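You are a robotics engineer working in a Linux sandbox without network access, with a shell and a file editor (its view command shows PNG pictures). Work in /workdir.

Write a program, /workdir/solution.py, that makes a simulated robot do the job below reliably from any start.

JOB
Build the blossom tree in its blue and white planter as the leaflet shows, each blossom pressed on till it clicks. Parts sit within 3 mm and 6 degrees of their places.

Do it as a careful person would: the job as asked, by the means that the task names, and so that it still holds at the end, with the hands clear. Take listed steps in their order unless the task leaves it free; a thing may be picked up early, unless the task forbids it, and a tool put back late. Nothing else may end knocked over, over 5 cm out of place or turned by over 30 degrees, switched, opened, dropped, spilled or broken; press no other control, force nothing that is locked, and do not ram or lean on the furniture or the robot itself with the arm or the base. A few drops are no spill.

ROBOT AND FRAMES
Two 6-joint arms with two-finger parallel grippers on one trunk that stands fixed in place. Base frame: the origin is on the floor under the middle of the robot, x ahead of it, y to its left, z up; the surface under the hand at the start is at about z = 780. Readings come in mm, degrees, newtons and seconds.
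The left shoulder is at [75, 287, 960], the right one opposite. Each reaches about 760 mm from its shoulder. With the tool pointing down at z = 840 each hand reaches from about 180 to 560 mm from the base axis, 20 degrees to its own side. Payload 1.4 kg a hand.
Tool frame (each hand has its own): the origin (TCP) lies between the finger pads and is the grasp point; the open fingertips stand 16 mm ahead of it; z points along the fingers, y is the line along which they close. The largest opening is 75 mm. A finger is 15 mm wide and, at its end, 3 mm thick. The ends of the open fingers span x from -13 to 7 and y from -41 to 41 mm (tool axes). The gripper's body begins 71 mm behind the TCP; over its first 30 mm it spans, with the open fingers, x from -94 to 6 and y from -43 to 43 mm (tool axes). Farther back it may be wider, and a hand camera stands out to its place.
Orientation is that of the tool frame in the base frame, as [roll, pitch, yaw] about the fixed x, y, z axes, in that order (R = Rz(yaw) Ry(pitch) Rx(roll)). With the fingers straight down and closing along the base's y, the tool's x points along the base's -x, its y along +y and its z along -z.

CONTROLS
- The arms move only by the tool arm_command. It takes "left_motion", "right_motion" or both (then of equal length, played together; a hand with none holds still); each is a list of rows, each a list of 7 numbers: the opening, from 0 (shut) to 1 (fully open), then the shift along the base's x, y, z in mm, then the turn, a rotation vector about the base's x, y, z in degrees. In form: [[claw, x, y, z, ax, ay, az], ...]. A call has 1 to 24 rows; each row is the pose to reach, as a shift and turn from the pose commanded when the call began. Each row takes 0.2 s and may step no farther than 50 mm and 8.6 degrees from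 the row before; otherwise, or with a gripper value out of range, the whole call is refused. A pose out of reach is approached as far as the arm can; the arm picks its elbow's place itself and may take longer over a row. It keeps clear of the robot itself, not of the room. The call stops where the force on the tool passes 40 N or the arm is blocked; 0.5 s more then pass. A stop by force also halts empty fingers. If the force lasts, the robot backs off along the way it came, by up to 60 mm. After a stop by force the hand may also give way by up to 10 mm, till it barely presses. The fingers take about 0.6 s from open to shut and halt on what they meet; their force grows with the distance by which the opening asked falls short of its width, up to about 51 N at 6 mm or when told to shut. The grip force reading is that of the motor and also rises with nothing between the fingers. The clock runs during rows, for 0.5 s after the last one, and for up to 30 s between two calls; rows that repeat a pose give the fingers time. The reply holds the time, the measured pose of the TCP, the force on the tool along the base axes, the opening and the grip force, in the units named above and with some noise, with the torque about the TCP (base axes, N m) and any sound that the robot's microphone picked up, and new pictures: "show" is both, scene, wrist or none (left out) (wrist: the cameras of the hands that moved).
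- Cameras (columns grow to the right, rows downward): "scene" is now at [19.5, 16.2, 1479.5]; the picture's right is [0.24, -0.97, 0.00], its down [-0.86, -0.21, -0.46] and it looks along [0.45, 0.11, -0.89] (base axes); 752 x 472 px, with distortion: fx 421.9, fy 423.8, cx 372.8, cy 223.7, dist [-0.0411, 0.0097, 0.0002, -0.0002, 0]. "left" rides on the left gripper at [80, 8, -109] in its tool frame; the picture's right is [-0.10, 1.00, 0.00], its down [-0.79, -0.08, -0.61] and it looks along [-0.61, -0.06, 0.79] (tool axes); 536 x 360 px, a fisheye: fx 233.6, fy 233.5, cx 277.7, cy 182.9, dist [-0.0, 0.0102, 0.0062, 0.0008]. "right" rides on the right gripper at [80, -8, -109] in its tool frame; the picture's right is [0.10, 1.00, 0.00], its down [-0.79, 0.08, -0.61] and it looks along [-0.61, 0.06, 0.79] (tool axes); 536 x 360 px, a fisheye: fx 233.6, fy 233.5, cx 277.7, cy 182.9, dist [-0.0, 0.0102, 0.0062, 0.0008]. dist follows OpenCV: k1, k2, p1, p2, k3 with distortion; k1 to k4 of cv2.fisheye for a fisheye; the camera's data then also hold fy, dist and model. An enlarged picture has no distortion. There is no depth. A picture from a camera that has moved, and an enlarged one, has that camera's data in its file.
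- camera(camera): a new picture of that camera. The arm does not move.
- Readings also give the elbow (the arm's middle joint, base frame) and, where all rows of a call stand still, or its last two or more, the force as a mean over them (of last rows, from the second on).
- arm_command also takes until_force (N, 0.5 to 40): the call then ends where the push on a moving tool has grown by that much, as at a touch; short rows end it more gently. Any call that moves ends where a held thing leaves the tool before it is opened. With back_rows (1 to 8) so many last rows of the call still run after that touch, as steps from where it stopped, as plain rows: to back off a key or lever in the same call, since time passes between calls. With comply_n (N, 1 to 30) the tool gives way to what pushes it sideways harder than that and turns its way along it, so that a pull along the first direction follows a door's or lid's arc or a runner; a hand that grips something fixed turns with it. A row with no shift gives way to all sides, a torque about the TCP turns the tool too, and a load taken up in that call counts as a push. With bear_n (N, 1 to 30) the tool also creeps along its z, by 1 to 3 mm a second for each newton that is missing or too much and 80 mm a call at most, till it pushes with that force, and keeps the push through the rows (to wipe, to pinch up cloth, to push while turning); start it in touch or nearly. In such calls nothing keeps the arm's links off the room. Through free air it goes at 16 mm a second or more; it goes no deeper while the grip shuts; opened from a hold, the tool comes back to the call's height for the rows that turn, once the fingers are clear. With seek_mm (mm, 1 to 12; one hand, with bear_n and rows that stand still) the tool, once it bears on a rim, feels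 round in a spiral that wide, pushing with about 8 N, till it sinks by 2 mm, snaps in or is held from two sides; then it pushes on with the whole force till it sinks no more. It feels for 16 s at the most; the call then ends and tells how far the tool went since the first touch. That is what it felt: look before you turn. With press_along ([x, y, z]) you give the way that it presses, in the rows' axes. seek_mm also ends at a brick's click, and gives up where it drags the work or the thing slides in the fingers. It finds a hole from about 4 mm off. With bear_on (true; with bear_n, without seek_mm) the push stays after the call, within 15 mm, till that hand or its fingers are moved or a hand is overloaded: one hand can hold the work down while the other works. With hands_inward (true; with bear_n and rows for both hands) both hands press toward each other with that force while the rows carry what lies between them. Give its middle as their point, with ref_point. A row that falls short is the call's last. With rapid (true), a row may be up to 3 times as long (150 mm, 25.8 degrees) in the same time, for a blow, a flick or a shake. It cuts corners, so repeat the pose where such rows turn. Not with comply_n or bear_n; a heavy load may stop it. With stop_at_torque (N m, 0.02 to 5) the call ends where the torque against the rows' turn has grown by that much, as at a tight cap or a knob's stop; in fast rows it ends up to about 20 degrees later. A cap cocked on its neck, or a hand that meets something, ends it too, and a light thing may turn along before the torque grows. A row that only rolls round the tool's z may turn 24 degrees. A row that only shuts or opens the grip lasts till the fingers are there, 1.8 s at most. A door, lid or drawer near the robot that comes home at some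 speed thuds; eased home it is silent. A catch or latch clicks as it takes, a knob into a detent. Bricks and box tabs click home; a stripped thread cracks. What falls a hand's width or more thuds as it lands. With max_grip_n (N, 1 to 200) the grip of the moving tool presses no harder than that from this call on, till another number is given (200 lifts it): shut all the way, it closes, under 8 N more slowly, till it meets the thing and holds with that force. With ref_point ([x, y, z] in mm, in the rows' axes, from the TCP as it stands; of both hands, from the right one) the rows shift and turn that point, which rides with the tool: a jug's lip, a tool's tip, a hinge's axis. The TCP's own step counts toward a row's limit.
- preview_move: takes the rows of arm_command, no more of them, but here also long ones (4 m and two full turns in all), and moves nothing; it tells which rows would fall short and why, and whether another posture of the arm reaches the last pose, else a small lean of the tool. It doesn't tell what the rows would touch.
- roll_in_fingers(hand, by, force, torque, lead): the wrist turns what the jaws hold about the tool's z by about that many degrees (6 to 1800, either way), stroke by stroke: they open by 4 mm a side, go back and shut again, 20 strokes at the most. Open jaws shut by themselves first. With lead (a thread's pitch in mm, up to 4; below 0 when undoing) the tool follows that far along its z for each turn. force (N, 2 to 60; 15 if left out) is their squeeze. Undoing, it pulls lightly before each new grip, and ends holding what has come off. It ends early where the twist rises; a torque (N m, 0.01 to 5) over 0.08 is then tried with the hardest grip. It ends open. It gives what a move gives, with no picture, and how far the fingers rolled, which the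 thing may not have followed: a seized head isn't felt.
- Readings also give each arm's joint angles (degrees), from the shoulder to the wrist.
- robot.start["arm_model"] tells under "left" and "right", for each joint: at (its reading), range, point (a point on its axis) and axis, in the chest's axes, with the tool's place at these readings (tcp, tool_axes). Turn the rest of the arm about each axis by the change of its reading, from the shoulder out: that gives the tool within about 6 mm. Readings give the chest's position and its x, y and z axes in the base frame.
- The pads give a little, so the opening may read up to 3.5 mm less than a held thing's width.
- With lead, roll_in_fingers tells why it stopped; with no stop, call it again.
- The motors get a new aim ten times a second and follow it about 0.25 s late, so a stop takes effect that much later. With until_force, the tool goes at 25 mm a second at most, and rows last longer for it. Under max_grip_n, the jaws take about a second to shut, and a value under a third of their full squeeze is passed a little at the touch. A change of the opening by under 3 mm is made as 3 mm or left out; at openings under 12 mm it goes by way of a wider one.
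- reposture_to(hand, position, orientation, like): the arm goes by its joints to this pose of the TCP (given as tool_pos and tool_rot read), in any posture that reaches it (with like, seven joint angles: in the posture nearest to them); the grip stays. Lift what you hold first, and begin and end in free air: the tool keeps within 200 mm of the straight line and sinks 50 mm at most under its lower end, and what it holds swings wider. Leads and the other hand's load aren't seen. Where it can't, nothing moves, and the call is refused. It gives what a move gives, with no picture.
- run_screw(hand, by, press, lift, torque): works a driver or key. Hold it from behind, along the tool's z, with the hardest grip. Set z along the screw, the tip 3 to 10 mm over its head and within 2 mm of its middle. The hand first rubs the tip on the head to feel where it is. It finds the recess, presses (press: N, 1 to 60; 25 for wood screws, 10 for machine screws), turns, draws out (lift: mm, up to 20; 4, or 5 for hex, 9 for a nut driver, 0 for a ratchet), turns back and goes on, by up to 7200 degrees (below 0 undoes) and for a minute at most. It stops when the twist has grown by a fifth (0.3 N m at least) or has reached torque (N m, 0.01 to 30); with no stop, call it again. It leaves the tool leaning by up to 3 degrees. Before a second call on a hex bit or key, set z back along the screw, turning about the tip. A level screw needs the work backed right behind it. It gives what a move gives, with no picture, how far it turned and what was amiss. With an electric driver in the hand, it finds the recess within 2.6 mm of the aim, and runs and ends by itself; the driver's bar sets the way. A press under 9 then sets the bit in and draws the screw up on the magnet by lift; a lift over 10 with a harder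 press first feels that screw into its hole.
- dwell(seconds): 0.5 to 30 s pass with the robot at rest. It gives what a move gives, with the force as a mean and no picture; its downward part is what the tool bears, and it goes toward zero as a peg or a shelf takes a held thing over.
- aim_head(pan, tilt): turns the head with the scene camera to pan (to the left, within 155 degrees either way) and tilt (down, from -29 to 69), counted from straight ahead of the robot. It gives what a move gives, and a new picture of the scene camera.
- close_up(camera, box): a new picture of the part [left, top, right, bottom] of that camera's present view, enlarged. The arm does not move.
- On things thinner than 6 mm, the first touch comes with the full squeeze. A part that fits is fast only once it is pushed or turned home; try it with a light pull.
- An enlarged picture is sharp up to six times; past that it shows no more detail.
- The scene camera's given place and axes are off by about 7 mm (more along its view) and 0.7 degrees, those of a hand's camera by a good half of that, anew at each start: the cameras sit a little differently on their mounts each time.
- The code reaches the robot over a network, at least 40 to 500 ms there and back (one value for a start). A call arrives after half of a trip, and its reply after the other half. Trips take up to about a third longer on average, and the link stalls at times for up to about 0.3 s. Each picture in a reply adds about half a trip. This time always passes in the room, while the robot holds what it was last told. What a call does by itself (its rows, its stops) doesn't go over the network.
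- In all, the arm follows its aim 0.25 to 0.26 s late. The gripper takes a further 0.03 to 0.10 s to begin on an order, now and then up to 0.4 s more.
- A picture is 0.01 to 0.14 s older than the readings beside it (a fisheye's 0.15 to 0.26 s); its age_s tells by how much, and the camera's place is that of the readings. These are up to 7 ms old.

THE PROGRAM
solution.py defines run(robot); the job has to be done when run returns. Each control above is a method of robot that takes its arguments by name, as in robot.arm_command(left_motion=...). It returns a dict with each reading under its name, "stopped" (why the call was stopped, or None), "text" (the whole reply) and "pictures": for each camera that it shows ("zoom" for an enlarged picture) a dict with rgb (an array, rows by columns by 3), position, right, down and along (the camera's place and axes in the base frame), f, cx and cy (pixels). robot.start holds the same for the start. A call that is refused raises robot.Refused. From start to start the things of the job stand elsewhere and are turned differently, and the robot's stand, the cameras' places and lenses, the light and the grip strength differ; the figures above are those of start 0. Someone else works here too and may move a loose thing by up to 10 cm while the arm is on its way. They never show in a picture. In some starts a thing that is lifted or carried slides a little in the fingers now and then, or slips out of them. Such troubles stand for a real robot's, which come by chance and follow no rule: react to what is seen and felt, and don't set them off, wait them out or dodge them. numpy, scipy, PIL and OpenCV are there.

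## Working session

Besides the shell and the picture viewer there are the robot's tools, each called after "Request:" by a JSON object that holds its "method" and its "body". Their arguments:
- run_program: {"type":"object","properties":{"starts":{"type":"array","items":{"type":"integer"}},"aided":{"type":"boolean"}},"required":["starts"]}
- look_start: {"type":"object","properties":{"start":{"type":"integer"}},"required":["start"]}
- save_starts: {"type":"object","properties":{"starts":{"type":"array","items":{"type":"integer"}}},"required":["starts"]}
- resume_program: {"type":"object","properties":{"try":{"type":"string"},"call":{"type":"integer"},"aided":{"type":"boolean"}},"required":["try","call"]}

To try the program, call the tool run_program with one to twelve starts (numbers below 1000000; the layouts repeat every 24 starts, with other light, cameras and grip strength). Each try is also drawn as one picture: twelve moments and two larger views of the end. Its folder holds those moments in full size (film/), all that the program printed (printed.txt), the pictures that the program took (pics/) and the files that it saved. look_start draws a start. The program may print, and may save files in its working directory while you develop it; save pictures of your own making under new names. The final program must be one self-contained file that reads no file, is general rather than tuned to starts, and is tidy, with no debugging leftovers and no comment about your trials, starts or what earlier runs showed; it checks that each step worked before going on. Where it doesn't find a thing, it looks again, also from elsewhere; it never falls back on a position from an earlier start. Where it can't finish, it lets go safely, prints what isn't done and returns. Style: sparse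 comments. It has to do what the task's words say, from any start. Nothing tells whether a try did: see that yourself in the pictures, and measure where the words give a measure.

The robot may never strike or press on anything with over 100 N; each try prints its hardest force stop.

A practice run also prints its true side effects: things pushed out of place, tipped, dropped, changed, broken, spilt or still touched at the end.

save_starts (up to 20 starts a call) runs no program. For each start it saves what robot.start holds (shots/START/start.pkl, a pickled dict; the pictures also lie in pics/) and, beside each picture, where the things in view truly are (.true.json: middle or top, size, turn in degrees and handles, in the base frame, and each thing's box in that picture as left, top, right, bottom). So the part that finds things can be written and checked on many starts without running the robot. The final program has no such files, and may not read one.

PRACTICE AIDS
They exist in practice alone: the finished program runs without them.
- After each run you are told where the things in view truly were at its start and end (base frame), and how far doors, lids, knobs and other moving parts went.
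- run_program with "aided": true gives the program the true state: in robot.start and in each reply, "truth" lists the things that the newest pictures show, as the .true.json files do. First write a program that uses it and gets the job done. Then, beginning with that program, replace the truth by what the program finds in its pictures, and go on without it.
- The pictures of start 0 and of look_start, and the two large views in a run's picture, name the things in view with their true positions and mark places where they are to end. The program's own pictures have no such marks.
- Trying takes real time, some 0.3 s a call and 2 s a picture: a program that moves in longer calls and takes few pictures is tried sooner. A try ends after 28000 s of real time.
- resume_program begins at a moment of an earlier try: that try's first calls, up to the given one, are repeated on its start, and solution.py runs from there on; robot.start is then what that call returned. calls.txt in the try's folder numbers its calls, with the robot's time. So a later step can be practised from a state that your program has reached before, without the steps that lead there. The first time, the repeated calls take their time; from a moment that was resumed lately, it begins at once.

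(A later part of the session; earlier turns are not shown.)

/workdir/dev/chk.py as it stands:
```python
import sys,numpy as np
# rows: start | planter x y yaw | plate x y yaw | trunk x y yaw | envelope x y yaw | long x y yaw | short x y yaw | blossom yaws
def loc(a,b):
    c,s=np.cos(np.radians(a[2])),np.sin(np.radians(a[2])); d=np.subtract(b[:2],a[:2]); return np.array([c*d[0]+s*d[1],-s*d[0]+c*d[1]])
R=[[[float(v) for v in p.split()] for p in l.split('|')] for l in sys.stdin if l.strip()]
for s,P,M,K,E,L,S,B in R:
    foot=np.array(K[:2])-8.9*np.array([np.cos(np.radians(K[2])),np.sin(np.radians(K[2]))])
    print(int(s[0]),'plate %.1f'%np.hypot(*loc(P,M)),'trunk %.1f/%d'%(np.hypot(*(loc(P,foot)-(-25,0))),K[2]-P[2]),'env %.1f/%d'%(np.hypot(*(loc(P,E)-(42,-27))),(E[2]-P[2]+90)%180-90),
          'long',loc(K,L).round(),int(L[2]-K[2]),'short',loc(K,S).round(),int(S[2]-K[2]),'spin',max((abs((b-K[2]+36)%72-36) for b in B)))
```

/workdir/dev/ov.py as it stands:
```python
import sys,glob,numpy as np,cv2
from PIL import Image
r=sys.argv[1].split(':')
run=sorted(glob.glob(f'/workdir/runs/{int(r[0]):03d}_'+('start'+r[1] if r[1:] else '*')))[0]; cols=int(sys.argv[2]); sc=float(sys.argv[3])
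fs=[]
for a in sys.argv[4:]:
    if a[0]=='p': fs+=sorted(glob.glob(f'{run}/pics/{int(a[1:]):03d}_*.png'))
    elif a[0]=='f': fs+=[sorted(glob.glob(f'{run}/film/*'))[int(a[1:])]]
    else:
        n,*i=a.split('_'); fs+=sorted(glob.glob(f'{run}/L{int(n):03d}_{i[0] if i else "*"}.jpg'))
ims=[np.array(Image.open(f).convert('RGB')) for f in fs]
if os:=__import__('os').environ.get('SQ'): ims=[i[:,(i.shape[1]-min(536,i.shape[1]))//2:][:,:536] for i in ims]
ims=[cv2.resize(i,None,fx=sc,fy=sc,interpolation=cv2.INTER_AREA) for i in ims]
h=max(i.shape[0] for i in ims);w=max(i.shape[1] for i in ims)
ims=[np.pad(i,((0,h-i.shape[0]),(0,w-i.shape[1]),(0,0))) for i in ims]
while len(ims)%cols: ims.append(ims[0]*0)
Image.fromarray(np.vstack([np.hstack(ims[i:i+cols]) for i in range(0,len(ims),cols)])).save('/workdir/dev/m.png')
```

View /workdir/runs/057_start141/film.png

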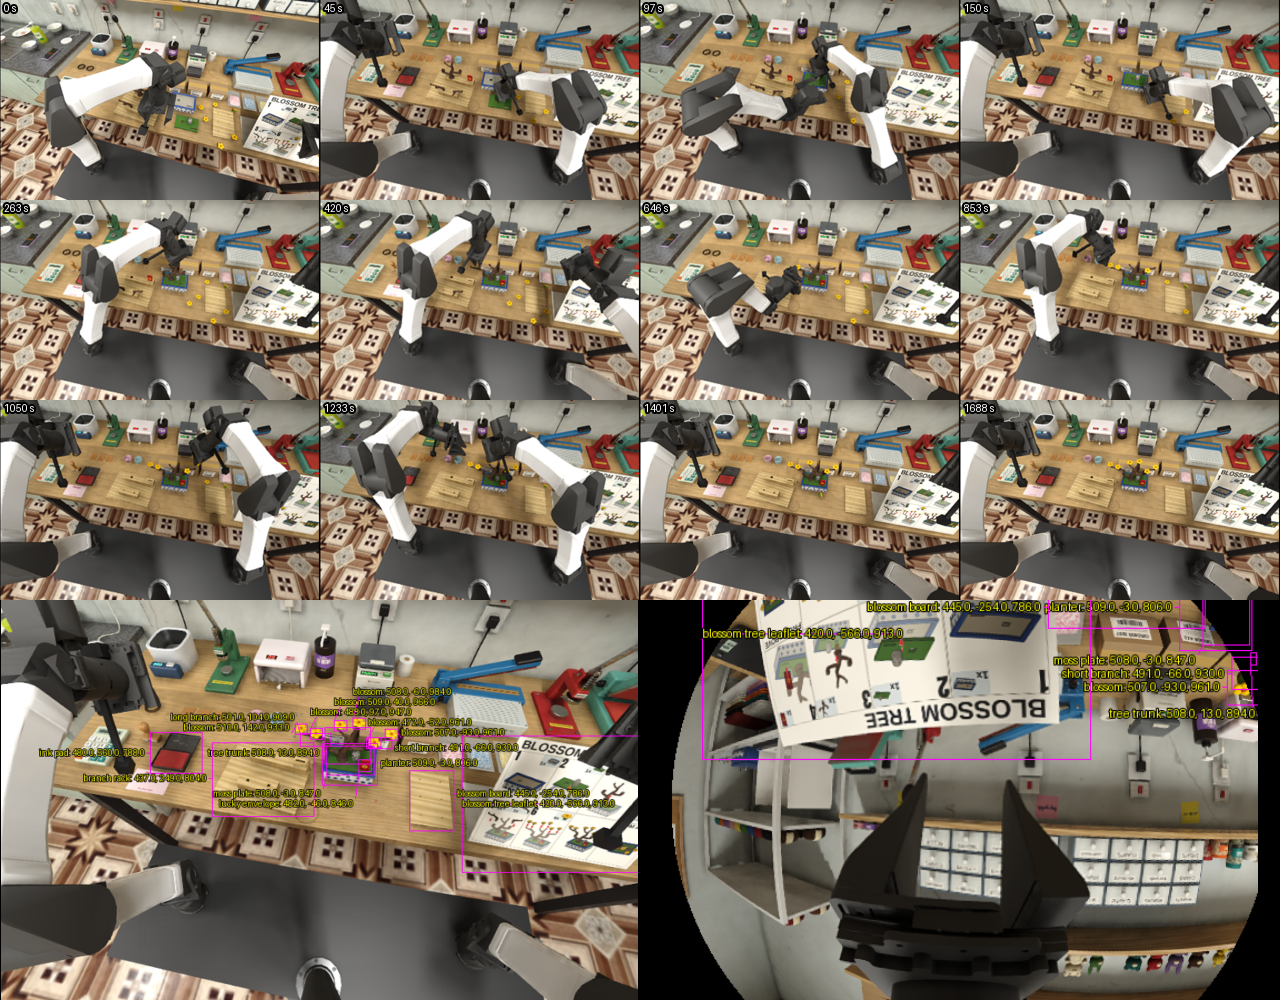

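```bash
cd /workdir; awk '$2>1150' runs/057_start141/calls.txt | awk '{printf "%s:%s ", $1, substr($4,1,5)}' | cut -c1-3000; echo; ls runs/057_start141/pics | grep png | tail -130 | tr '\n' ' '
```

```text
599:arm_c 600:arm_c 601:arm_c 602:arm_c 603:close 604:close 605:arm_c 606:close 607:close 608:arm_c 609:arm_c 610:arm_c 611:arm_c 612:close 613:close 614:arm_c 615:arm_c 616:close 617:close 618:arm_c 619:close 620:arm_c 621:arm_c 622:arm_c 623:close 624:arm_c 625:close 626:arm_c 627:arm_c 628:close 629:arm_c 630:arm_c 631:arm_c 632:close 633:close 634:arm_c 635:close 636:close 637:arm_c 638:close 639:close 640:arm_c 641:arm_c 642:arm_c 643:arm_c 644:arm_c 645:arm_c 646:close 647:close 648:arm_c 649:arm_c 650:arm_c 651:arm_c 652:close 653:arm_c 654:close 655:arm_c 656:arm_c 657:arm_c 658:arm_c 659:arm_c 660:arm_c 661:arm_c 662:arm_c 663:arm_c 664:camer 665:close 666:arm_c 667:arm_c 668:aim_h 669:close 670:arm_c 671:arm_c 672:close 673:arm_c 674:repos 675:camer 676:close 677:arm_c 678:arm_c 679:arm_c 680:arm_c 681:close 682:arm_c 683:repos 684:camer 685:close 686:close 687:arm_c 688:arm_c 689:aim_h 690:close 691:arm_c 692:arm_c 693:close 694:arm_c 695:repos 696:camer 697:close 698:arm_c 699:arm_c 700:aim_h 701:close 702:arm_c 703:arm_c 704:close 705:arm_c 706:repos 707:camer 708:close 709:close 710:arm_c 711:arm_c 712:arm_c 713:arm_c 714:close 715:arm_c 716:repos 717:camer 718:close 719:arm_c 720:arm_c 721:arm_c 722:close 723:close 724:arm_c 725:repos 726:camer 727:close 728:arm_c 729:arm_c 730:arm_c 731:arm_c 732:close 733:arm_c 734:repos 735:camer 736:close 737:arm_c 738:arm_c 739:arm_c 740:arm_c 741:close 742:arm_c 743:close 744:arm_c 745:arm_c 746:arm_c 747:arm_c 748:arm_c 749:arm_c 750:arm_c 751:arm_c 752:arm_c 753:camer 754:close 755:arm_c 756:arm_c 757:arm_c 758:arm_c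 759:close 760:close 761:arm_c 762:close 763:arm_c 764:arm_c 765:close 766:arm_c 767:close 768:arm_c 769:close 770:arm_c 771:arm_c 772:arm_c 773:close 774:arm_c 775:arm_c 776:arm_c 777:arm_c 778:close 779:close 780:arm_c 781:close 782:arm_c 783:arm_c 784:close 785:arm_c 786:close 787:arm_c 788:arm_c 789:close 790:arm_c 791:arm_c 792:arm_c 793:close 794:close 795:arm_c 796:close 797:close 798:arm_c 799:close 800:close 801:arm_c 802:arm_c 803:arm_c 804:arm_c 805:close 806:close 807:close 808:arm_c 809:arm_c 810:arm_c 811:arm_c 812:close 813:close 814:close 

548_zoom.png 550_zoom.png 551_zoom.png 554_zoom.png 558_zoom.png 560_zoom.png 561_zoom.png 565_zoom.png 567_zoom.png 569_zoom.png 570_zoom.png 572_zoom.png 573_zoom.png 578_zoom.png 579_zoom.png 583_zoom.png 584_zoom.png 586_zoom.png 591_zoom.png 596_zoom.png 598_zoom.png 599_zoom.png 603_zoom.png 604_zoom.png 606_zoom.png 607_zoom.png 609_zoom.png 610_zoom.png 615_zoom.png 616_zoom.png 617_zoom.png 621_zoom.png 622_zoom.png 624_zoom.png 625_zoom.png 629_zoom.png 633_zoom.png 635_zoom.png 636_zoom.png 640_zoom.png 641_zoom.png 643_zoom.png 644_zoom.png 646_zoom.png 647_zoom.png 652_zoom.png 653_zoom.png 659_zoom.png 660_zoom.png 662_zoom.png 663_zoom.png 668_zoom.png 669_zoom.png 672_zoom.png 673_zoom.png 675_zoom.png 679_zoom.png 681_zoom.png 684_zoom.png 689_zoom.png 690_zoom.png 692_zoom.png 693_zoom.png 695_zoom.png 696_zoom.png 703_zoom.png 704_zoom.png 709_zoom.png 711_zoom.png 722_right.png 723_zoom.png 726_scene.png 727_zoom.png 730_zoom.png 733_right.png 734_zoom.png 739_zoom.png 742_left.png 743_zoom.png 744_zoom.png 747_scene.png 748_zoom.png 751_zoom.png 754_left.png 755_zoom.png 758_scene.png 759_zoom.png 762_zoom.png 765_right.png 766_zoom.png 767_zoom.png 772_zoom.png 775_left.png 776_zoom.png 780_zoom.png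 781_zoom.png 784_right.png 785_zoom.png 791_zoom.png 794_right.png 795_zoom.png 800_zoom.png 802_zoom.png 812_left.png 813_zoom.png 819_zoom.png 820_zoom.png 822_zoom.png 825_zoom.png 827_zoom.png 829_zoom.png 833_zoom.png 838_zoom.png 839_zoom.png 841_zoom.png 844_zoom.png 846_zoom.png 849_zoom.png 854_zoom.png 855_zoom.png 857_zoom.png 858_zoom.png 860_zoom.png 861_zoom.png 866_zoom.png 867_zoom.png 868_zoom.png 873_zoom.png 874_zoom.png 875_zoom.png 
```

Request:
{"method": "run_program", "body": {"starts": [145,146,147,148,149,150,151,152,153,154,155,156]}}

```text
start 145: the program ran to its end; ended at 1043 s after 583 calls; force stops 0; side effects: none; picture: runs/058_start145/film.png
truly, at the start (base frame, mm): planter middle [525.0, 1.0, 806.0], turned -96.0 degrees; moss plate middle [379.0, 59.0, 801.0], turned -73.0 degrees; tree trunk middle [499.0, 330.0, 878.0], turned -102.0 degrees; lucky envelope middle [477.0, 221.0, 846.0], turned -102.0 degrees; long branch middle [404.0, 405.0, 837.0], turned -102.0 degrees; short branch middle [373.0, 284.0, 831.0], turned -102.0 degrees; blossom middle [386.0, -88.0, 790.0], turned 91.0 degrees; blossom middle [406.0, -296.0, 798.0], turned 59.0 degrees; blossom middle [332.0, -315.0, 790.0], turned -179.0 degrees; blossom middle [495.0, -147.0, 790.0], turned 35.0 degrees; blossom middle [361.0, -141.0, 790.0], turned 99.0 degrees; blossom middle [513.0, -257.0, 798.0], turned 177.0 degrees; blossom board middle [461.0, -251.0, 786.0], turned -90.0 degrees; branch rack middle [443.0, 330.0, 804.0], turned -102.0 degrees; parcel middle [645.0, -80.0, 810.0], turned -90.0 degrees; parcel middle [645.0, 60.0, 805.0], turned -90.0 degrees
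truly, at the end (base frame, mm): planter middle [525.0, 1.0, 806.0], turned -96.0 degrees; moss plate middle [524.0, 1.0, 847.0], turned -96.0 degrees; tree trunk middle [526.0, 16.0, 894.0], turned -95.0 degrees; lucky envelope middle [493.0, -38.0, 846.0], turned -96.0 degrees; long branch middle [525.0, 108.0, 909.0], turned -95.0 degrees; short branch middle [504.0, -61.0, 931.0], turned -95.0 degrees; blossom middle [511.0, 102.0, 947.0], turned 118.0 degrees; blossom middle [524.0, -2.0, 984.0], turned 120.0 degrees; blossom middle [529.0, 43.0, 966.0], turned -167.0 degrees; blossom middle [518.0, -89.0, 961.0], turned 49.0 degrees; blossom middle [536.0, 146.0, 933.0], turned -167.0 degrees; blossom middle [486.0, -45.0, 961.0], turned -169.0 degrees; blossom tree leaflet middle [456.0, -561.0, 913.0], turned -89.0 degrees; branch rack middle [443.0, 330.0, 804.0], turned -102.0 degrees; blossom board middle [461.0, -251.0, 786.0], turned -90.0 degrees; ink pad middle [480.0, 560.0, 788.0], turned -90.0 degrees
The blossom tree is built.

start 146: the program ran to its end; ended at 962 s after 521 calls; force stops 0; side effects: none; picture: runs/058_start146/film.png
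truly, at the start (base frame, mm): planter middle [406.0, 18.0, 806.0], turned -92.0 degrees; moss plate middle [267.0, 43.0, 801.0], turned -111.0 degrees; tree trunk middle [374.0, 339.0, 878.0], turned -90.0 degrees; lucky envelope middle [373.0, 228.0, 846.0], turned -90.0 degrees; long branch middle [266.0, 395.0, 837.0], turned -90.0 degrees; short branch middle [259.0, 271.0, 831.0], turned -90.0 degrees; blossom middle [301.0, -72.0, 790.0], turned 12.0 degrees; blossom middle [228.0, -266.0, 790.0], turned 21.0 degrees; blossom middle [245.0, -128.0, 790.0], turned 177.0 degrees; blossom middle [234.0, -73.0, 790.0], turned 76.0 degrees; blossom middle [393.0, -116.0, 790.0], turned 146.0 degrees; blossom middle [369.0, -253.0, 798.0], turned 127.0 degrees; blossom board middle [349.0, -220.0, 786.0], turned -86.0 degrees; blossom tree leaflet middle [331.0, -527.0, 913.0], turned -90.0 degrees; branch rack middle [319.0, 329.0, 804.0], turned -90.0 degrees; bead pouch middle [545.0, -280.0, 787.0], turned -90.0 degrees
truly, at the end (base frame, mm): planter middle [406.0, 18.0, 806.0], turned -92.0 degrees; moss plate middle [406.0, 18.0, 847.0], turned -92.0 degrees; tree trunk middle [407.0, 34.0, 894.0], turned -91.0 degrees; lucky envelope middle [378.0, -23.0, 846.0], turned -92.0 degrees; long branch middle [399.0, 125.0, 909.0], turned -91.0 degrees; short branch middle [391.0, -45.0, 930.0], turned -91.0 degrees; blossom middle [407.0, 163.0, 933.0], turned -19.0 degrees; blossom middle [407.0, 15.0, 984.0], turned 53.0 degrees; blossom middle [372.0, -31.0, 961.0], turned 123.0 degrees; blossom middle [386.0, 118.0, 947.0], turned 126.0 degrees; blossom middle [407.0, 61.0, 966.0], turned 126.0 degrees; blossom middle [407.0, -72.0, 961.0], turned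 -164.0 degrees; blossom tree leaflet middle [331.0, -527.0, 913.0], turned -90.0 degrees; branch rack middle [319.0, 329.0, 804.0], turned -90.0 degrees; bead pouch middle [545.0, -375.0, 787.0], turned -90.0 degrees; blossom board middle [349.0, -220.0, 786.0], turned -86.0 degrees
The blossom tree is built.

start 147: the program ran to its end; ended at 1201 s after 659 calls; force stops 0; side effects: none; picture: runs/058_start147/film.png
truly, at the start (base frame, mm): planter middle [560.0, -8.0, 806.0], turned -96.0 degrees; moss plate middle [424.0, -25.0, 801.0], turned -85.0 degrees; tree trunk middle [601.0, 343.0, 878.0], turned -91.0 degrees; lucky envelope middle [598.0, 232.0, 846.0], turned -91.0 degrees; long branch middle [494.0, 401.0, 837.0], turned -91.0 degrees; short branch middle [485.0, 276.0, 831.0], turned -91.0 degrees; blossom middle [540.0, -311.0, 798.0], turned -145.0 degrees; blossom middle [394.0, -313.0, 798.0], turned 103.0 degrees; blossom middle [425.0, -248.0, 798.0], turned 144.0 degrees; blossom middle [498.0, -240.0, 798.0], turned -129.0 degrees; blossom middle [551.0, -213.0, 798.0], turned -129.0 degrees; blossom middle [436.0, -151.0, 790.0], turned 170.0 degrees; blossom tree leaflet middle [499.0, -591.0, 913.0], turned -94.0 degrees; blossom board middle [478.0, -276.0, 786.0], turned -81.0 degrees; branch rack middle [545.0, 333.0, 804.0], turned -91.0 degrees
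truly, at the end (base frame, mm): planter middle [560.0, -8.0, 806.0], turned -96.0 degrees; moss plate middle [559.0, -7.0, 847.0], turned -96.0 degrees; tree trunk middle [561.0, 8.0, 894.0], turned -97.0 degrees; lucky envelope middle [529.0, -47.0, 846.0], turned -97.0 degrees; long branch middle [564.0, 100.0, 909.0], turned -97.0 degrees; short branch middle [536.0, -68.0, 930.0], turned -97.0 degrees; blossom middle [559.0, -11.0, 984.0], turned -25.0 degrees; blossom middle [565.0, 35.0, 966.0], turned 119.0 degrees; blossom middle [576.0, 137.0, 933.0], turned 119.0 degrees; blossom middle [549.0, -97.0, 961.0], turned -95.0 degrees; blossom middle [519.0, -52.0, 961.0], turned -100.0 degrees; blossom middle [550.0, 94.0, 947.0], turned -171.0 degrees; blossom tree leaflet middle [499.0, -591.0, 913.0], turned -94.0 degrees; blossom board middle [478.0, -276.0, 786.0], turned -81.0 degrees; branch rack middle [545.0, 333.0, 804.0], turned -91.0 degrees; thank-you card middle [410.0, 600.0, 780.0], turned -90.0 degrees
Setback: the moss plate does not go into its place.
The blossom tree is built.

start 148: the program ran to its end; ended at 1146 s after 541 calls; force stops 0; side effects: none; picture: runs/058_start148/film.png
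truly, at the start (base frame, mm): planter middle [410.0, -30.0, 806.0], turned -101.0 degrees; moss plate middle [284.0, -44.0, 801.0], turned -92.0 degrees; tree trunk middle [412.0, 249.0, 878.0], turned -85.0 degrees; lucky envelope middle [421.0, 139.0, 846.0], turned -85.0 degrees; long branch middle [299.0, 295.0, 837.0], turned -85.0 degrees; short branch middle [304.0, 170.0, 831.0], turned -85.0 degrees; blossom middle [307.0, 63.0, 790.0], turned -4.0 degrees; blossom middle [328.0, -170.0, 790.0], turned -108.0 degrees; blossom middle [438.0, -313.0, 798.0], turned 57.0 degrees; blossom middle [218.0, -314.0, 790.0], turned 104.0 degrees; blossom middle [276.0, -277.0, 798.0], turned -178.0 degrees; blossom middle [393.0, -161.0, 790.0], turned 138.0 degrees; blossom board middle [362.0, -268.0, 786.0], turned -89.0 degrees; branch rack middle [358.0, 234.0, 804.0], turned -85.0 degrees; parcel middle [545.0, -210.0, 815.0], turned -90.0 degrees; parcel middle [545.0, -80.0, 810.0], turned -90.0 degrees
truly, at the end (base frame, mm): planter middle [410.0, -30.0, 806.0], turned -101.0 degrees; moss plate middle [410.0, -30.0, 847.0], turned -102.0 degrees; tree trunk middle [413.0, -15.0, 894.0], turned -102.0 degrees; lucky envelope middle [376.0, -67.0, 846.0], turned -101.0 degrees; long branch middle [423.0, 76.0, 909.0], turned -102.0 degrees; short branch middle [382.0, -89.0, 930.0], turned -102.0 degrees; blossom middle [408.0, 72.0, 946.0], turned 44.0 degrees; blossom middle [366.0, -72.0, 961.0], turned -102.0 degrees; blossom middle [419.0, 12.0, 966.0], turned 113.0 degrees; blossom middle [409.0, -33.0, 984.0], turned -30.0 degrees; blossom middle [393.0, -118.0, 961.0], turned -174.0 degrees; blossom middle [438.0, 113.0, 933.0], turned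 115.0 degrees; blossom tree leaflet middle [335.0, -578.0, 913.0], turned -95.0 degrees; blossom board middle [362.0, -268.0, 786.0], turned -89.0 degrees; ink pad middle [380.0, 560.0, 788.0], turned -90.0 degrees; branch rack middle [358.0, 234.0, 804.0], turned -85.0 degrees
Setback: the moss plate is not where it was expected.
The blossom tree is built.

start 149: the program ran to its end; ended at 1158 s after 558 calls; force stops 0; side effects: none; picture: runs/058_start149/film.png
truly, at the start (base frame, mm): planter middle [412.0, 16.0, 806.0], turned 73.0 degrees; moss plate middle [268.0, -32.0, 801.0], turned -81.0 degrees; tree trunk middle [427.0, 325.0, 878.0], turned -100.0 degrees; lucky envelope middle [408.0, 216.0, 846.0], turned -100.0 degrees; long branch middle [329.0, 398.0, 837.0], turned -100.0 degrees; short branch middle [303.0, 276.0, 831.0], turned -100.0 degrees; blossom middle [324.0, -265.0, 798.0], turned 5.0 degrees; blossom middle [371.0, -134.0, 790.0], turned 125.0 degrees; blossom middle [398.0, -289.0, 798.0], turned 88.0 degrees; blossom middle [435.0, -128.0, 790.0], turned -133.0 degrees; blossom middle [226.0, -272.0, 790.0], turned 4.0 degrees; blossom middle [276.0, -151.0, 790.0], turned 121.0 degrees; blossom board middle [345.0, -255.0, 786.0], turned -90.0 degrees; branch rack middle [371.0, 323.0, 804.0], turned -100.0 degrees; parcel middle [545.0, -80.0, 810.0], turned -90.0 degrees; parcel middle [545.0, 60.0, 805.0], turned -90.0 degrees
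truly, at the end (base frame, mm): planter middle [412.0, 16.0, 806.0], turned 73.0 degrees; moss plate middle [411.0, 16.0, 847.0], turned 73.0 degrees; tree trunk middle [407.0, 1.0, 894.0], turned 74.0 degrees; lucky envelope middle [450.0, 48.0, 846.0], turned 73.0 degrees; long branch middle [390.0, -89.0, 909.0], turned 74.0 degrees; short branch middle [443.0, 72.0, 930.0], turned 74.0 degrees; blossom middle [404.0, -86.0, 947.0], turned 2.0 degrees; blossom middle [400.0, -25.0, 966.0], turned 146.0 degrees; blossom middle [372.0, -124.0, 933.0], turned 146.0 degrees; blossom middle [458.0, 54.0, 961.0], turned 1.0 degrees; blossom middle [412.0, 19.0, 984.0], turned 73.0 degrees; blossom middle [435.0, 102.0, 961.0], turned 145.0 degrees; blossom tree leaflet middle [345.0, -586.0, 913.0], turned -84.0 degrees; branch rack middle [371.0, 323.0, 804.0], turned -100.0 degrees; blossom board middle [345.0, -255.0, 786.0], turned -90.0 degrees; ink pad middle [380.0, 560.0, 788.0], turned -90.0 degrees
truly, parts that move: label printer print key slides from 0 (shut) to 3 (open) mm: -0 at the start, -0 to -0 on the way, -0 at the end
The blossom tree is built.

start 150: the program ran to its end; ended at 1801 s after 809 calls; force stops 0; side effects: none; picture: runs/058_start150/film.png
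truly, at the start (base frame, mm): planter middle [422.0, -23.0, 806.0], turned -87.0 degrees; moss plate middle [285.0, -72.0, 801.0], turned -98.0 degrees; tree trunk middle [403.0, 331.0, 878.0], turned -96.0 degrees; lucky envelope middle [391.0, 220.0, 846.0], turned -96.0 degrees; long branch middle [302.0, 397.0, 837.0], turned -96.0 degrees; short branch middle [282.0, 274.0, 831.0], turned -96.0 degrees; blossom middle [417.0, 129.0, 790.0], turned 22.0 degrees; blossom middle [235.0, -303.0, 790.0], turned 85.0 degrees; blossom middle [409.0, -155.0, 790.0], turned -15.0 degrees; blossom middle [391.0, -214.0, 798.0], turned 72.0 degrees; blossom middle [470.0, -219.0, 790.0], turned 166.0 degrees; blossom middle [293.0, -229.0, 798.0], turned -50.0 degrees; blossom board middle [345.0, -255.0, 786.0], turned -90.0 degrees; blossom tree leaflet middle [334.0, -547.0, 913.0], turned -89.0 degrees; parcel middle [545.0, -210.0, 815.0], turned -90.0 degrees; bead pouch middle [545.0, -330.0, 787.0], turned -90.0 degrees
truly, at the end (base frame, mm): planter middle [422.0, -23.0, 806.0], turned -87.0 degrees; moss plate middle [422.0, -23.0, 847.0], turned -86.0 degrees; tree trunk middle [421.0, -8.0, 894.0], turned -85.0 degrees; lucky envelope middle [397.0, -67.0, 846.0], turned -87.0 degrees; long branch middle [404.0, 82.0, 909.0], turned -85.0 degrees; short branch middle [413.0, -87.0, 930.0], turned -85.0 degrees; blossom middle [391.0, 74.0, 947.0], turned 57.0 degrees; blossom middle [422.0, -27.0, 984.0], turned -85.0 degrees; blossom middle [431.0, -113.0, 961.0], turned -83.0 degrees; blossom middle [392.0, -76.0, 961.0], turned 57.0 degrees; blossom middle [419.0, 19.0, 966.0], turned -158.0 degrees; blossom middle [407.0, 121.0, 933.0], turned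 56.0 degrees; blossom tree leaflet middle [334.0, -547.0, 913.0], turned -89.0 degrees; branch rack middle [347.0, 326.0, 804.0], turned -96.0 degrees; ink pad middle [380.0, 560.0, 788.0], turned -90.0 degrees; blossom board middle [346.0, -258.0, 786.0], turned -89.0 degrees
Setback: the left arm stopped: stopped in row 6 (left hand): the held thing left the tool; the commanded pose is now the measured one.
Setback: the left arm cannot reach that far.
Setback: the right arm stopped: out of reach.
Setback: the left hand does not get to the blossom.
The blossom tree is built.

start 151: the program ran to its end; ended at 1304 s after 612 calls; force stops 0; side effects: none; picture: runs/058_start151/film.png
truly, at the start (base frame, mm): planter middle [519.0, -6.0, 806.0], turned -95.0 degrees; moss plate middle [382.0, -15.0, 801.0], turned -80.0 degrees; tree trunk middle [514.0, 324.0, 878.0], turned -82.0 degrees; lucky envelope middle [529.0, 214.0, 846.0], turned -82.0 degrees; long branch middle [399.0, 364.0, 837.0], turned -82.0 degrees; short branch middle [410.0, 240.0, 831.0], turned -82.0 degrees; blossom middle [492.0, -210.0, 798.0], turned 89.0 degrees; blossom middle [368.0, -263.0, 798.0], turned -133.0 degrees; blossom middle [507.0, -308.0, 798.0], turned 127.0 degrees; blossom middle [448.0, -304.0, 798.0], turned -116.0 degrees; blossom middle [492.0, -166.0, 790.0], turned -88.0 degrees; blossom middle [348.0, -126.0, 790.0], turned 56.0 degrees; thank-you card middle [360.0, 600.0, 780.0], turned -90.0 degrees; blossom board middle [445.0, -273.0, 786.0], turned -84.0 degrees; ink pad middle [480.0, 560.0, 788.0], turned -90.0 degrees; branch rack middle [461.0, 306.0, 804.0], turned -82.0 degrees
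truly, at the end (base frame, mm): planter middle [519.0, -6.0, 806.0], turned -95.0 degrees; moss plate middle [518.0, -6.0, 847.0], turned -95.0 degrees; tree trunk middle [520.0, 10.0, 894.0], turned -95.0 degrees; lucky envelope middle [489.0, -46.0, 846.0], turned -95.0 degrees; long branch middle [518.0, 102.0, 909.0], turned -95.0 degrees; short branch middle [499.0, -67.0, 930.0], turned -95.0 degrees; blossom middle [519.0, -9.0, 984.0], turned 121.0 degrees; blossom middle [529.0, 139.0, 933.0], turned -167.0 degrees; blossom middle [513.0, -95.0, 961.0], turned -166.0 degrees; blossom middle [480.0, -52.0, 961.0], turned -98.0 degrees; blossom middle [523.0, 37.0, 966.0], turned -94.0 degrees; blossom middle [504.0, 96.0, 947.0], turned 122.0 degrees; blossom tree leaflet middle [427.0, -587.0, 913.0], turned -90.0 degrees; branch rack middle [461.0, 306.0, 804.0], turned -82.0 degrees; blossom board middle [445.0, -273.0, 786.0], turned -84.0 degrees; ink pad middle [480.0, 560.0, 788.0], turned -90.0 degrees
The blossom tree is built.

start 152: the program ran to its end; ended at 1155 s after 563 calls; force stops 0; side effects: none; picture: runs/058_start152/film.png
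truly, at the start (base frame, mm): planter middle [455.0, -21.0, 806.0], turned -100.0 degrees; moss plate middle [317.0, -61.0, 801.0], turned -96.0 degrees; tree trunk middle [475.0, 308.0, 878.0], turned -99.0 degrees; lucky envelope middle [458.0, 198.0, 846.0], turned -99.0 degrees; long branch middle [377.0, 379.0, 837.0], turned -99.0 degrees; short branch middle [352.0, 257.0, 831.0], turned -99.0 degrees; blossom middle [272.0, 120.0, 790.0], turned -106.0 degrees; blossom middle [268.0, -243.0, 790.0], turned -174.0 degrees; blossom middle [274.0, -188.0, 790.0], turned 160.0 degrees; blossom middle [490.0, -152.0, 790.0], turned 71.0 degrees; blossom middle [289.0, -293.0, 791.0], turned 148.0 degrees; blossom middle [415.0, -255.0, 798.0], turned 29.0 degrees; blossom board middle [395.0, -255.0, 786.0], turned -90.0 degrees; branch rack middle [419.0, 306.0, 804.0], turned -99.0 degrees; parcel middle [595.0, -80.0, 810.0], turned -90.0 degrees; parcel middle [595.0, 60.0, 805.0], turned -90.0 degrees
truly, at the end (base frame, mm): planter middle [455.0, -21.0, 806.0], turned -100.0 degrees; moss plate middle [454.0, -21.0, 847.0], turned -100.0 degrees; tree trunk middle [457.0, -6.0, 894.0], turned -101.0 degrees; lucky envelope middle [421.0, -58.0, 846.0], turned -100.0 degrees; long branch middle [466.0, 86.0, 909.0], turned -101.0 degrees; short branch middle [427.0, -80.0, 930.0], turned -101.0 degrees; blossom middle [481.0, 122.0, 933.0], turned 46.0 degrees; blossom middle [438.0, -109.0, 961.0], turned 116.0 degrees; blossom middle [452.0, 81.0, 947.0], turned -172.0 degrees; blossom middle [463.0, 21.0, 966.0], turned 114.0 degrees; blossom middle [454.0, -24.0, 984.0], turned -29.0 degrees; blossom middle [411.0, -63.0, 961.0], turned 39.0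 degrees; blossom tree leaflet middle [369.0, -545.0, 913.0], turned -90.0 degrees; branch rack middle [419.0, 306.0, 804.0], turned -99.0 degrees; ink pad middle [430.0, 560.0, 788.0], turned -90.0 degrees; blossom board middle [395.0, -255.0, 786.0], turned -90.0 degrees
Setback: there is no free way for the right arm.
Setback: the right hand does not get to the blossom.
The blossom tree is built.

start 153: the program ran to its end; ended at 1201 s after 547 calls; force stops 0; side effects: none; picture: runs/058_start153/film.png
truly, at the start (base frame, mm): planter middle [410.0, -26.0, 806.0], turned -97.0 degrees; moss plate middle [284.0, 19.0, 801.0], turned -91.0 degrees; tree trunk middle [431.0, 313.0, 878.0], turned -101.0 degrees; lucky envelope middle [410.0, 204.0, 846.0], turned -101.0 degrees; long branch middle [334.0, 387.0, 837.0], turned -101.0 degrees; short branch middle [306.0, 266.0, 831.0], turned -101.0 degrees; blossom middle [225.0, -219.0, 790.0], turned -150.0 degrees; blossom middle [364.0, -253.0, 798.0], turned -66.0 degrees; blossom middle [436.0, -292.0, 798.0], turned 63.0 degrees; blossom middle [397.0, -152.0, 790.0], turned -61.0 degrees; blossom middle [223.0, -114.0, 790.0], turned 154.0 degrees; blossom middle [313.0, -157.0, 790.0], turned 90.0 degrees; blossom board middle [358.0, -270.0, 786.0], turned -90.0 degrees; parcel middle [545.0, -210.0, 815.0], turned -90.0 degrees; branch rack middle [375.0, 312.0, 804.0], turned -101.0 degrees; parcel middle [545.0, 60.0, 805.0], turned -90.0 degrees
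truly, at the end (base frame, mm): planter middle [410.0, -26.0, 806.0], turned -97.0 degrees; moss plate middle [409.0, -25.0, 847.0], turned -97.0 degrees; tree trunk middle [412.0, -10.0, 894.0], turned -96.0 degrees; lucky envelope middle [378.0, -64.0, 846.0], turned -97.0 degrees; long branch middle [412.0, 82.0, 909.0], turned -96.0 degrees; short branch middle [388.0, -87.0, 930.0], turned -96.0 degrees; blossom middle [410.0, -29.0, 984.0], turned 119.0 degrees; blossom middle [370.0, -71.0, 961.0], turned -25.0 degrees; blossom middle [402.0, -115.0, 961.0], turned 48.0 degrees; blossom middle [415.0, 17.0, 966.0], turned -96.0 degrees; blossom middle [423.0, 119.0, 933.0], turned 48.0 degrees; blossom middle [398.0, 76.0, 947.0], turned 119.0 degrees; blossom tree leaflet middle [334.0, -581.0, 913.0], turned -91.0 degrees; branch rack middle [375.0, 312.0, 804.0], turned -101.0 degrees; blossom board middle [358.0, -270.0, 786.0], turned -90.0 degrees; ink pad middle [380.0, 560.0, 788.0], turned -90.0 degrees
The blossom tree is built.

start 154: the program ran to its end; ended at 1280 s after 588 calls; force stops 0; side effects: none; picture: runs/058_start154/film.png
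truly, at the start (base frame, mm): planter middle [445.0, 62.0, 806.0], turned 94.0 degrees; moss plate middle [325.0, 113.0, 801.0], turned 88.0 degrees; tree trunk middle [477.0, 347.0, 878.0], turned -91.0 degrees; lucky envelope middle [475.0, 236.0, 846.0], turned -91.0 degrees; long branch middle [369.0, 404.0, 837.0], turned -91.0 degrees; short branch middle [362.0, 279.0, 831.0], turned -91.0 degrees; blossom middle [465.0, -59.0, 790.0], turned -164.0 degrees; blossom middle [385.0, -243.0, 798.0], turned 65.0 degrees; blossom middle [403.0, -98.0, 790.0], turned 101.0 degrees; blossom middle [258.0, -181.0, 790.0], turned -40.0 degrees; blossom middle [469.0, -117.0, 790.0], turned -178.0 degrees; blossom middle [473.0, -256.0, 798.0], turned 138.0 degrees; blossom board middle [395.0, -205.0, 786.0], turned -90.0 degrees; thank-you card middle [310.0, 650.0, 780.0], turned -90.0 degrees; ink pad middle [430.0, 610.0, 788.0], turned -90.0 degrees; branch rack middle [422.0, 337.0, 804.0], turned -91.0 degrees
truly, at the end (base frame, mm): planter middle [445.0, 62.0, 806.0], turned 94.0 degrees; moss plate middle [444.0, 63.0, 847.0], turned 95.0 degrees; tree trunk middle [446.0, 46.0, 894.0], turned 96.0 degrees; lucky envelope middle [469.0, 106.0, 846.0], turned -85.0 degrees; long branch middle [465.0, -43.0, 909.0], turned 96.0 degrees; short branch middle [453.0, 126.0, 930.0], turned 96.0 degrees; blossom middle [478.0, -35.0, 947.0], turned 168.0 degrees; blossom middle [449.0, 19.0, 966.0], turned 96.0 degrees; blossom middle [462.0, -82.0, 933.0], turned 96.0 degrees; blossom middle [433.0, 151.0, 961.0], turned 24.0 degrees; blossom middle [473.0, 115.0, 961.0], turned -50.0 degrees; blossom middle [444.0, 65.0, 984.0], turned -120.0 degrees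; blossom tree leaflet middle [399.0, -515.0, 913.0], turned -86.0 degrees; branch rack middle [422.0, 337.0, 804.0], turned -91.0 degrees; ink pad middle [430.0, 610.0, 788.0], turned -90.0 degrees; blossom board middle [395.0, -205.0, 786.0], turned -90.0 degrees
Setback: the blossom is not where it was expected.
The blossom tree is built.

start 155: the program ran to its end; ended at 1133 s after 587 calls; force stops 0; side effects: none; picture: runs/058_start155/film.png
truly, at the start (base frame, mm): planter middle [532.0, 92.0, 806.0], turned -90.0 degrees; moss plate middle [403.0, 120.0, 801.0], turned -103.0 degrees; tree trunk middle [498.0, 364.0, 878.0], turned -101.0 degrees; lucky envelope middle [477.0, 255.0, 846.0], turned -101.0 degrees; long branch middle [403.0, 439.0, 837.0], turned -101.0 degrees; short branch middle [373.0, 318.0, 831.0], turned -101.0 degrees; blossom middle [386.0, -194.0, 798.0], turned -50.0 degrees; blossom middle [352.0, -25.0, 790.0], turned -79.0 degrees; blossom middle [333.0, -148.0, 790.0], turned 97.0 degrees; blossom middle [506.0, -149.0, 798.0], turned 68.0 degrees; blossom middle [573.0, -112.0, 790.0], turned 72.0 degrees; blossom middle [433.0, -44.0, 790.0], turned -41.0 degrees; blossom board middle [445.0, -155.0, 786.0], turned -90.0 degrees; branch rack middle [442.0, 364.0, 804.0], turned -101.0 degrees; parcel middle [645.0, 160.0, 805.0], turned -90.0 degrees; parcel middle [645.0, 20.0, 810.0], turned -90.0 degrees
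truly, at the end (base frame, mm): planter middle [532.0, 92.0, 806.0], turned -90.0 degrees; moss plate middle [531.0, 93.0, 847.0], turned -90.0 degrees; tree trunk middle [532.0, 108.0, 894.0], turned -89.0 degrees; lucky envelope middle [505.0, 50.0, 846.0], turned -90.0 degrees; long branch middle [520.0, 199.0, 909.0], turned -89.0 degrees; short branch middle [519.0, 29.0, 930.0], turned -89.0 degrees; blossom middle [532.0, 89.0, 984.0], turned -17.0 degrees; blossom middle [507.0, 192.0, 947.0], turned -18.0 degrees; blossom middle [527.0, 238.0, 933.0], turned -165.0 degrees; blossom middle [536.0, 3.0, 961.0], turned 130.0 degrees; blossom middle [531.0, 135.0, 966.0], turned 56.0 degrees; blossom middle [499.0, 42.0, 961.0], turned -18.0 degrees; blossom tree leaflet middle [442.0, -461.0, 913.0], turned -83.0 degrees; branch rack middle [442.0, 364.0, 804.0], turned -101.0 degrees; ink pad middle [480.0, 660.0, 788.0], turned -90.0 degrees; blossom board middle [445.0, -155.0, 786.0], turned -90.0 degrees
The blossom tree is built.

start 156: the program ran to its end; ended at 1484 s after 718 calls; force stops 0; side effects: none; picture: runs/058_start156/film.png
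truly, at the start (base frame, mm): planter middle [399.0, -81.0, 806.0], turned 96.0 degrees; moss plate middle [263.0, -50.0, 801.0], turned -90.0 degrees; tree trunk middle [440.0, 311.0, 878.0], turned -75.0 degrees; lucky envelope middle [468.0, 204.0, 846.0], turned -75.0 degrees; long branch middle [321.0, 337.0, 837.0], turned -75.0 degrees; short branch middle [347.0, 215.0, 831.0], turned -75.0 degrees; blossom middle [324.0, -308.0, 798.0], turned 116.0 degrees; blossom middle [472.0, -197.0, 790.0], turned 77.0 degrees; blossom middle [395.0, 62.0, 790.0], turned -117.0 degrees; blossom middle [429.0, -291.0, 798.0], turned 118.0 degrees; blossom middle [227.0, -313.0, 790.0], turned 63.0 degrees; blossom middle [205.0, -220.0, 790.0], turned -86.0 degrees; blossom board middle [345.0, -255.0, 786.0], turned -90.0 degrees; branch rack middle [389.0, 287.0, 804.0], turned -75.0 degrees; parcel middle [545.0, -210.0, 815.0], turned -90.0 degrees; bead pouch middle [545.0, -330.0, 787.0], turned -90.0 degrees
truly, at the end (base frame, mm): planter middle [399.0, -81.0, 806.0], turned 96.0 degrees; moss plate middle [398.0, -81.0, 847.0], turned 96.0 degrees; tree trunk middle [400.0, -97.0, 894.0], turned 99.0 degrees; lucky envelope middle [422.0, -37.0, 846.0], turned -84.0 degrees; long branch middle [423.0, -186.0, 909.0], turned 99.0 degrees; short branch middle [403.0, -17.0, 930.0], turned 99.0 degrees; blossom middle [435.0, -177.0, 947.0], turned 100.0 degrees; blossom middle [424.0, -27.0, 961.0], turned 97.0 degrees; blossom middle [422.0, -225.0, 933.0], turned -117.0 degrees; blossom middle [383.0, 7.0, 961.0], turned 169.0 degrees; blossom middle [397.0, -78.0, 984.0], turned 98.0 degrees; blossom middle [404.0, -124.0, 966.0], turned 98.0 degrees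; blossom tree leaflet middle [333.0, -570.0, 913.0], turned -91.0 degrees; branch rack middle [389.0, 287.0, 804.0], turned -75.0 degrees; ink pad middle [380.0, 560.0, 788.0], turned -90.0 degrees; blossom board middle [345.0, -255.0, 786.0], turned -90.0 degrees
truly, parts that move: resin lamp timer key slides from 0 (shut) to 3 (open) mm: -0 at the start, -0 to -0 on the way, -0 at the end
Setback: the trunk is not where it was expected.
Setback: the trunk is not where it was expected.
Setback: the trunk is not where it was expected.
The blossom tree is built.
```

```bash
cd /workdir; python3 dev/chk.py <<'EOF'
145|525 1 -96|524 1 -96|526 16 -95|493 -38 -96|525 108 -95|504 -61 -95|118 120 -167 49 -167 -169
146|406 18 -92|406 18 -92|407 34 -91|378 -23 -92|399 125 -91|391 -45 -91|-19 53 123 126 126 -164
147|560 -8 -96|559 -7 -96|561 8 -97|529 -47 -97|564 100 -97|536 -68 -97|-25 119 119 -95 -100 -171
148|410 -30 -101|410 -30 -102|413 -15 -102|376 -67 -101|423 76 -102|382 -89 -102|44 -102 113 -30 -174 115
149|412 16 73|411 16 73|407 1 74|450 48 73|390 -89 74|443 72 74|2 146 146 1 73 145
150|422 -23 -87|422 -23 -86|421 -8 -85|397 -67 -87|404 82 -85|413 -87 -85|57 -85 -83 57 -158 56
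151|519 -6 -95|518 -6 -95|520 10 -95|489 -46 -95|518 102 -95|499 -67 -95|121 -167 -166 -98 -94 122
152|455 -21 -100|454 -21 -100|457 -6 -101|421 -58 -100|466 86 -101|427 -80 -101|46 116 -172 114 -29 39
153|410 -26 -97|409 -25 -97|412 -10 -96|378 -64 -97|412 82 -96|388 -87 -96|119 -25 48 -96 48 119
154|445 62 94|444 63 95|446 46 96|469 106 -85|465 -43 96|453 126 96|168 96 96 24 -50 -120
155|532 92 -90|531 93 -90|532 108 -89|505 50 -90|520 199 -89|519 29 -89|-17 -18 -165 130 56 -18
156|399 -81 96|398 -81 96|400 -97 99|422 -37 -84|423 -186 99|403 -17 99|100 97 -117 169 98 98
EOF
python3 dev/ov.py 57:141 5 0.5 p711 p722 p723 p727 p730 p734 p739 p743 p748 p751 p755 p762 p766 p772 p780 p785 p791 p800 p802 p819
```

```text
145 plate 1.0 trunk 1.3/1 env 0.8/0 long [-92.  -9.] 0 short [ 79. -15.] 0 spin 3.0
146 plate 0.0 trunk 0.3/1 env 0.5/0 long [-91. -10.] 0 short [ 79. -15.] 0 spin 2.0
147 plate 1.4 trunk 0.5/-1 env 0.2/-1 long [-92.  -8.] 0 short [ 78. -16.] 0 spin 3.0
148 plate 0.0 trunk 0.8/-1 env 1.1/0 long [-91.  -9.] 0 short [ 79. -15.] 0 spin 2.0
149 plate 1.0 trunk 0.4/1 env 0.3/0 long [-91.  -8.] 0 short [ 78. -15.] 0 spin 1.0
150 plate 0.0 trunk 1.2/2 env 0.7/0 long [-91.  -9.] 0 short [ 78. -15.] 0 spin 3.0
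151 plate 1.0 trunk 0.4/0 env 0.8/0 long [-91. -10.] 0 short [ 79. -14.] 0 spin 3.0
152 plate 1.0 trunk 1.1/-1 env 0.3/0 long [-92.  -9.] 0 short [ 78. -15.] 0 spin 4.0
153 plate 1.4 trunk 0.1/1 env 0.4/0 long [-91. -10.] 0 short [ 79. -16.] 0 spin 1.0
154 plate 1.4 trunk 0.2/2 env 0.2/1 long [-90. -10.] 0 short [ 79. -15.] 0 spin 2.0
155 plate 1.4 trunk 0.2/1 env 0.0/0 long [-91. -10.] 0 short [ 79. -14.] 0 spin 4.0
156 plate 1.0 trunk 0.2/3 env 0.8/0 long [-92.  -9.] 0 short [ 79. -15.] 0 spin 2.0
```

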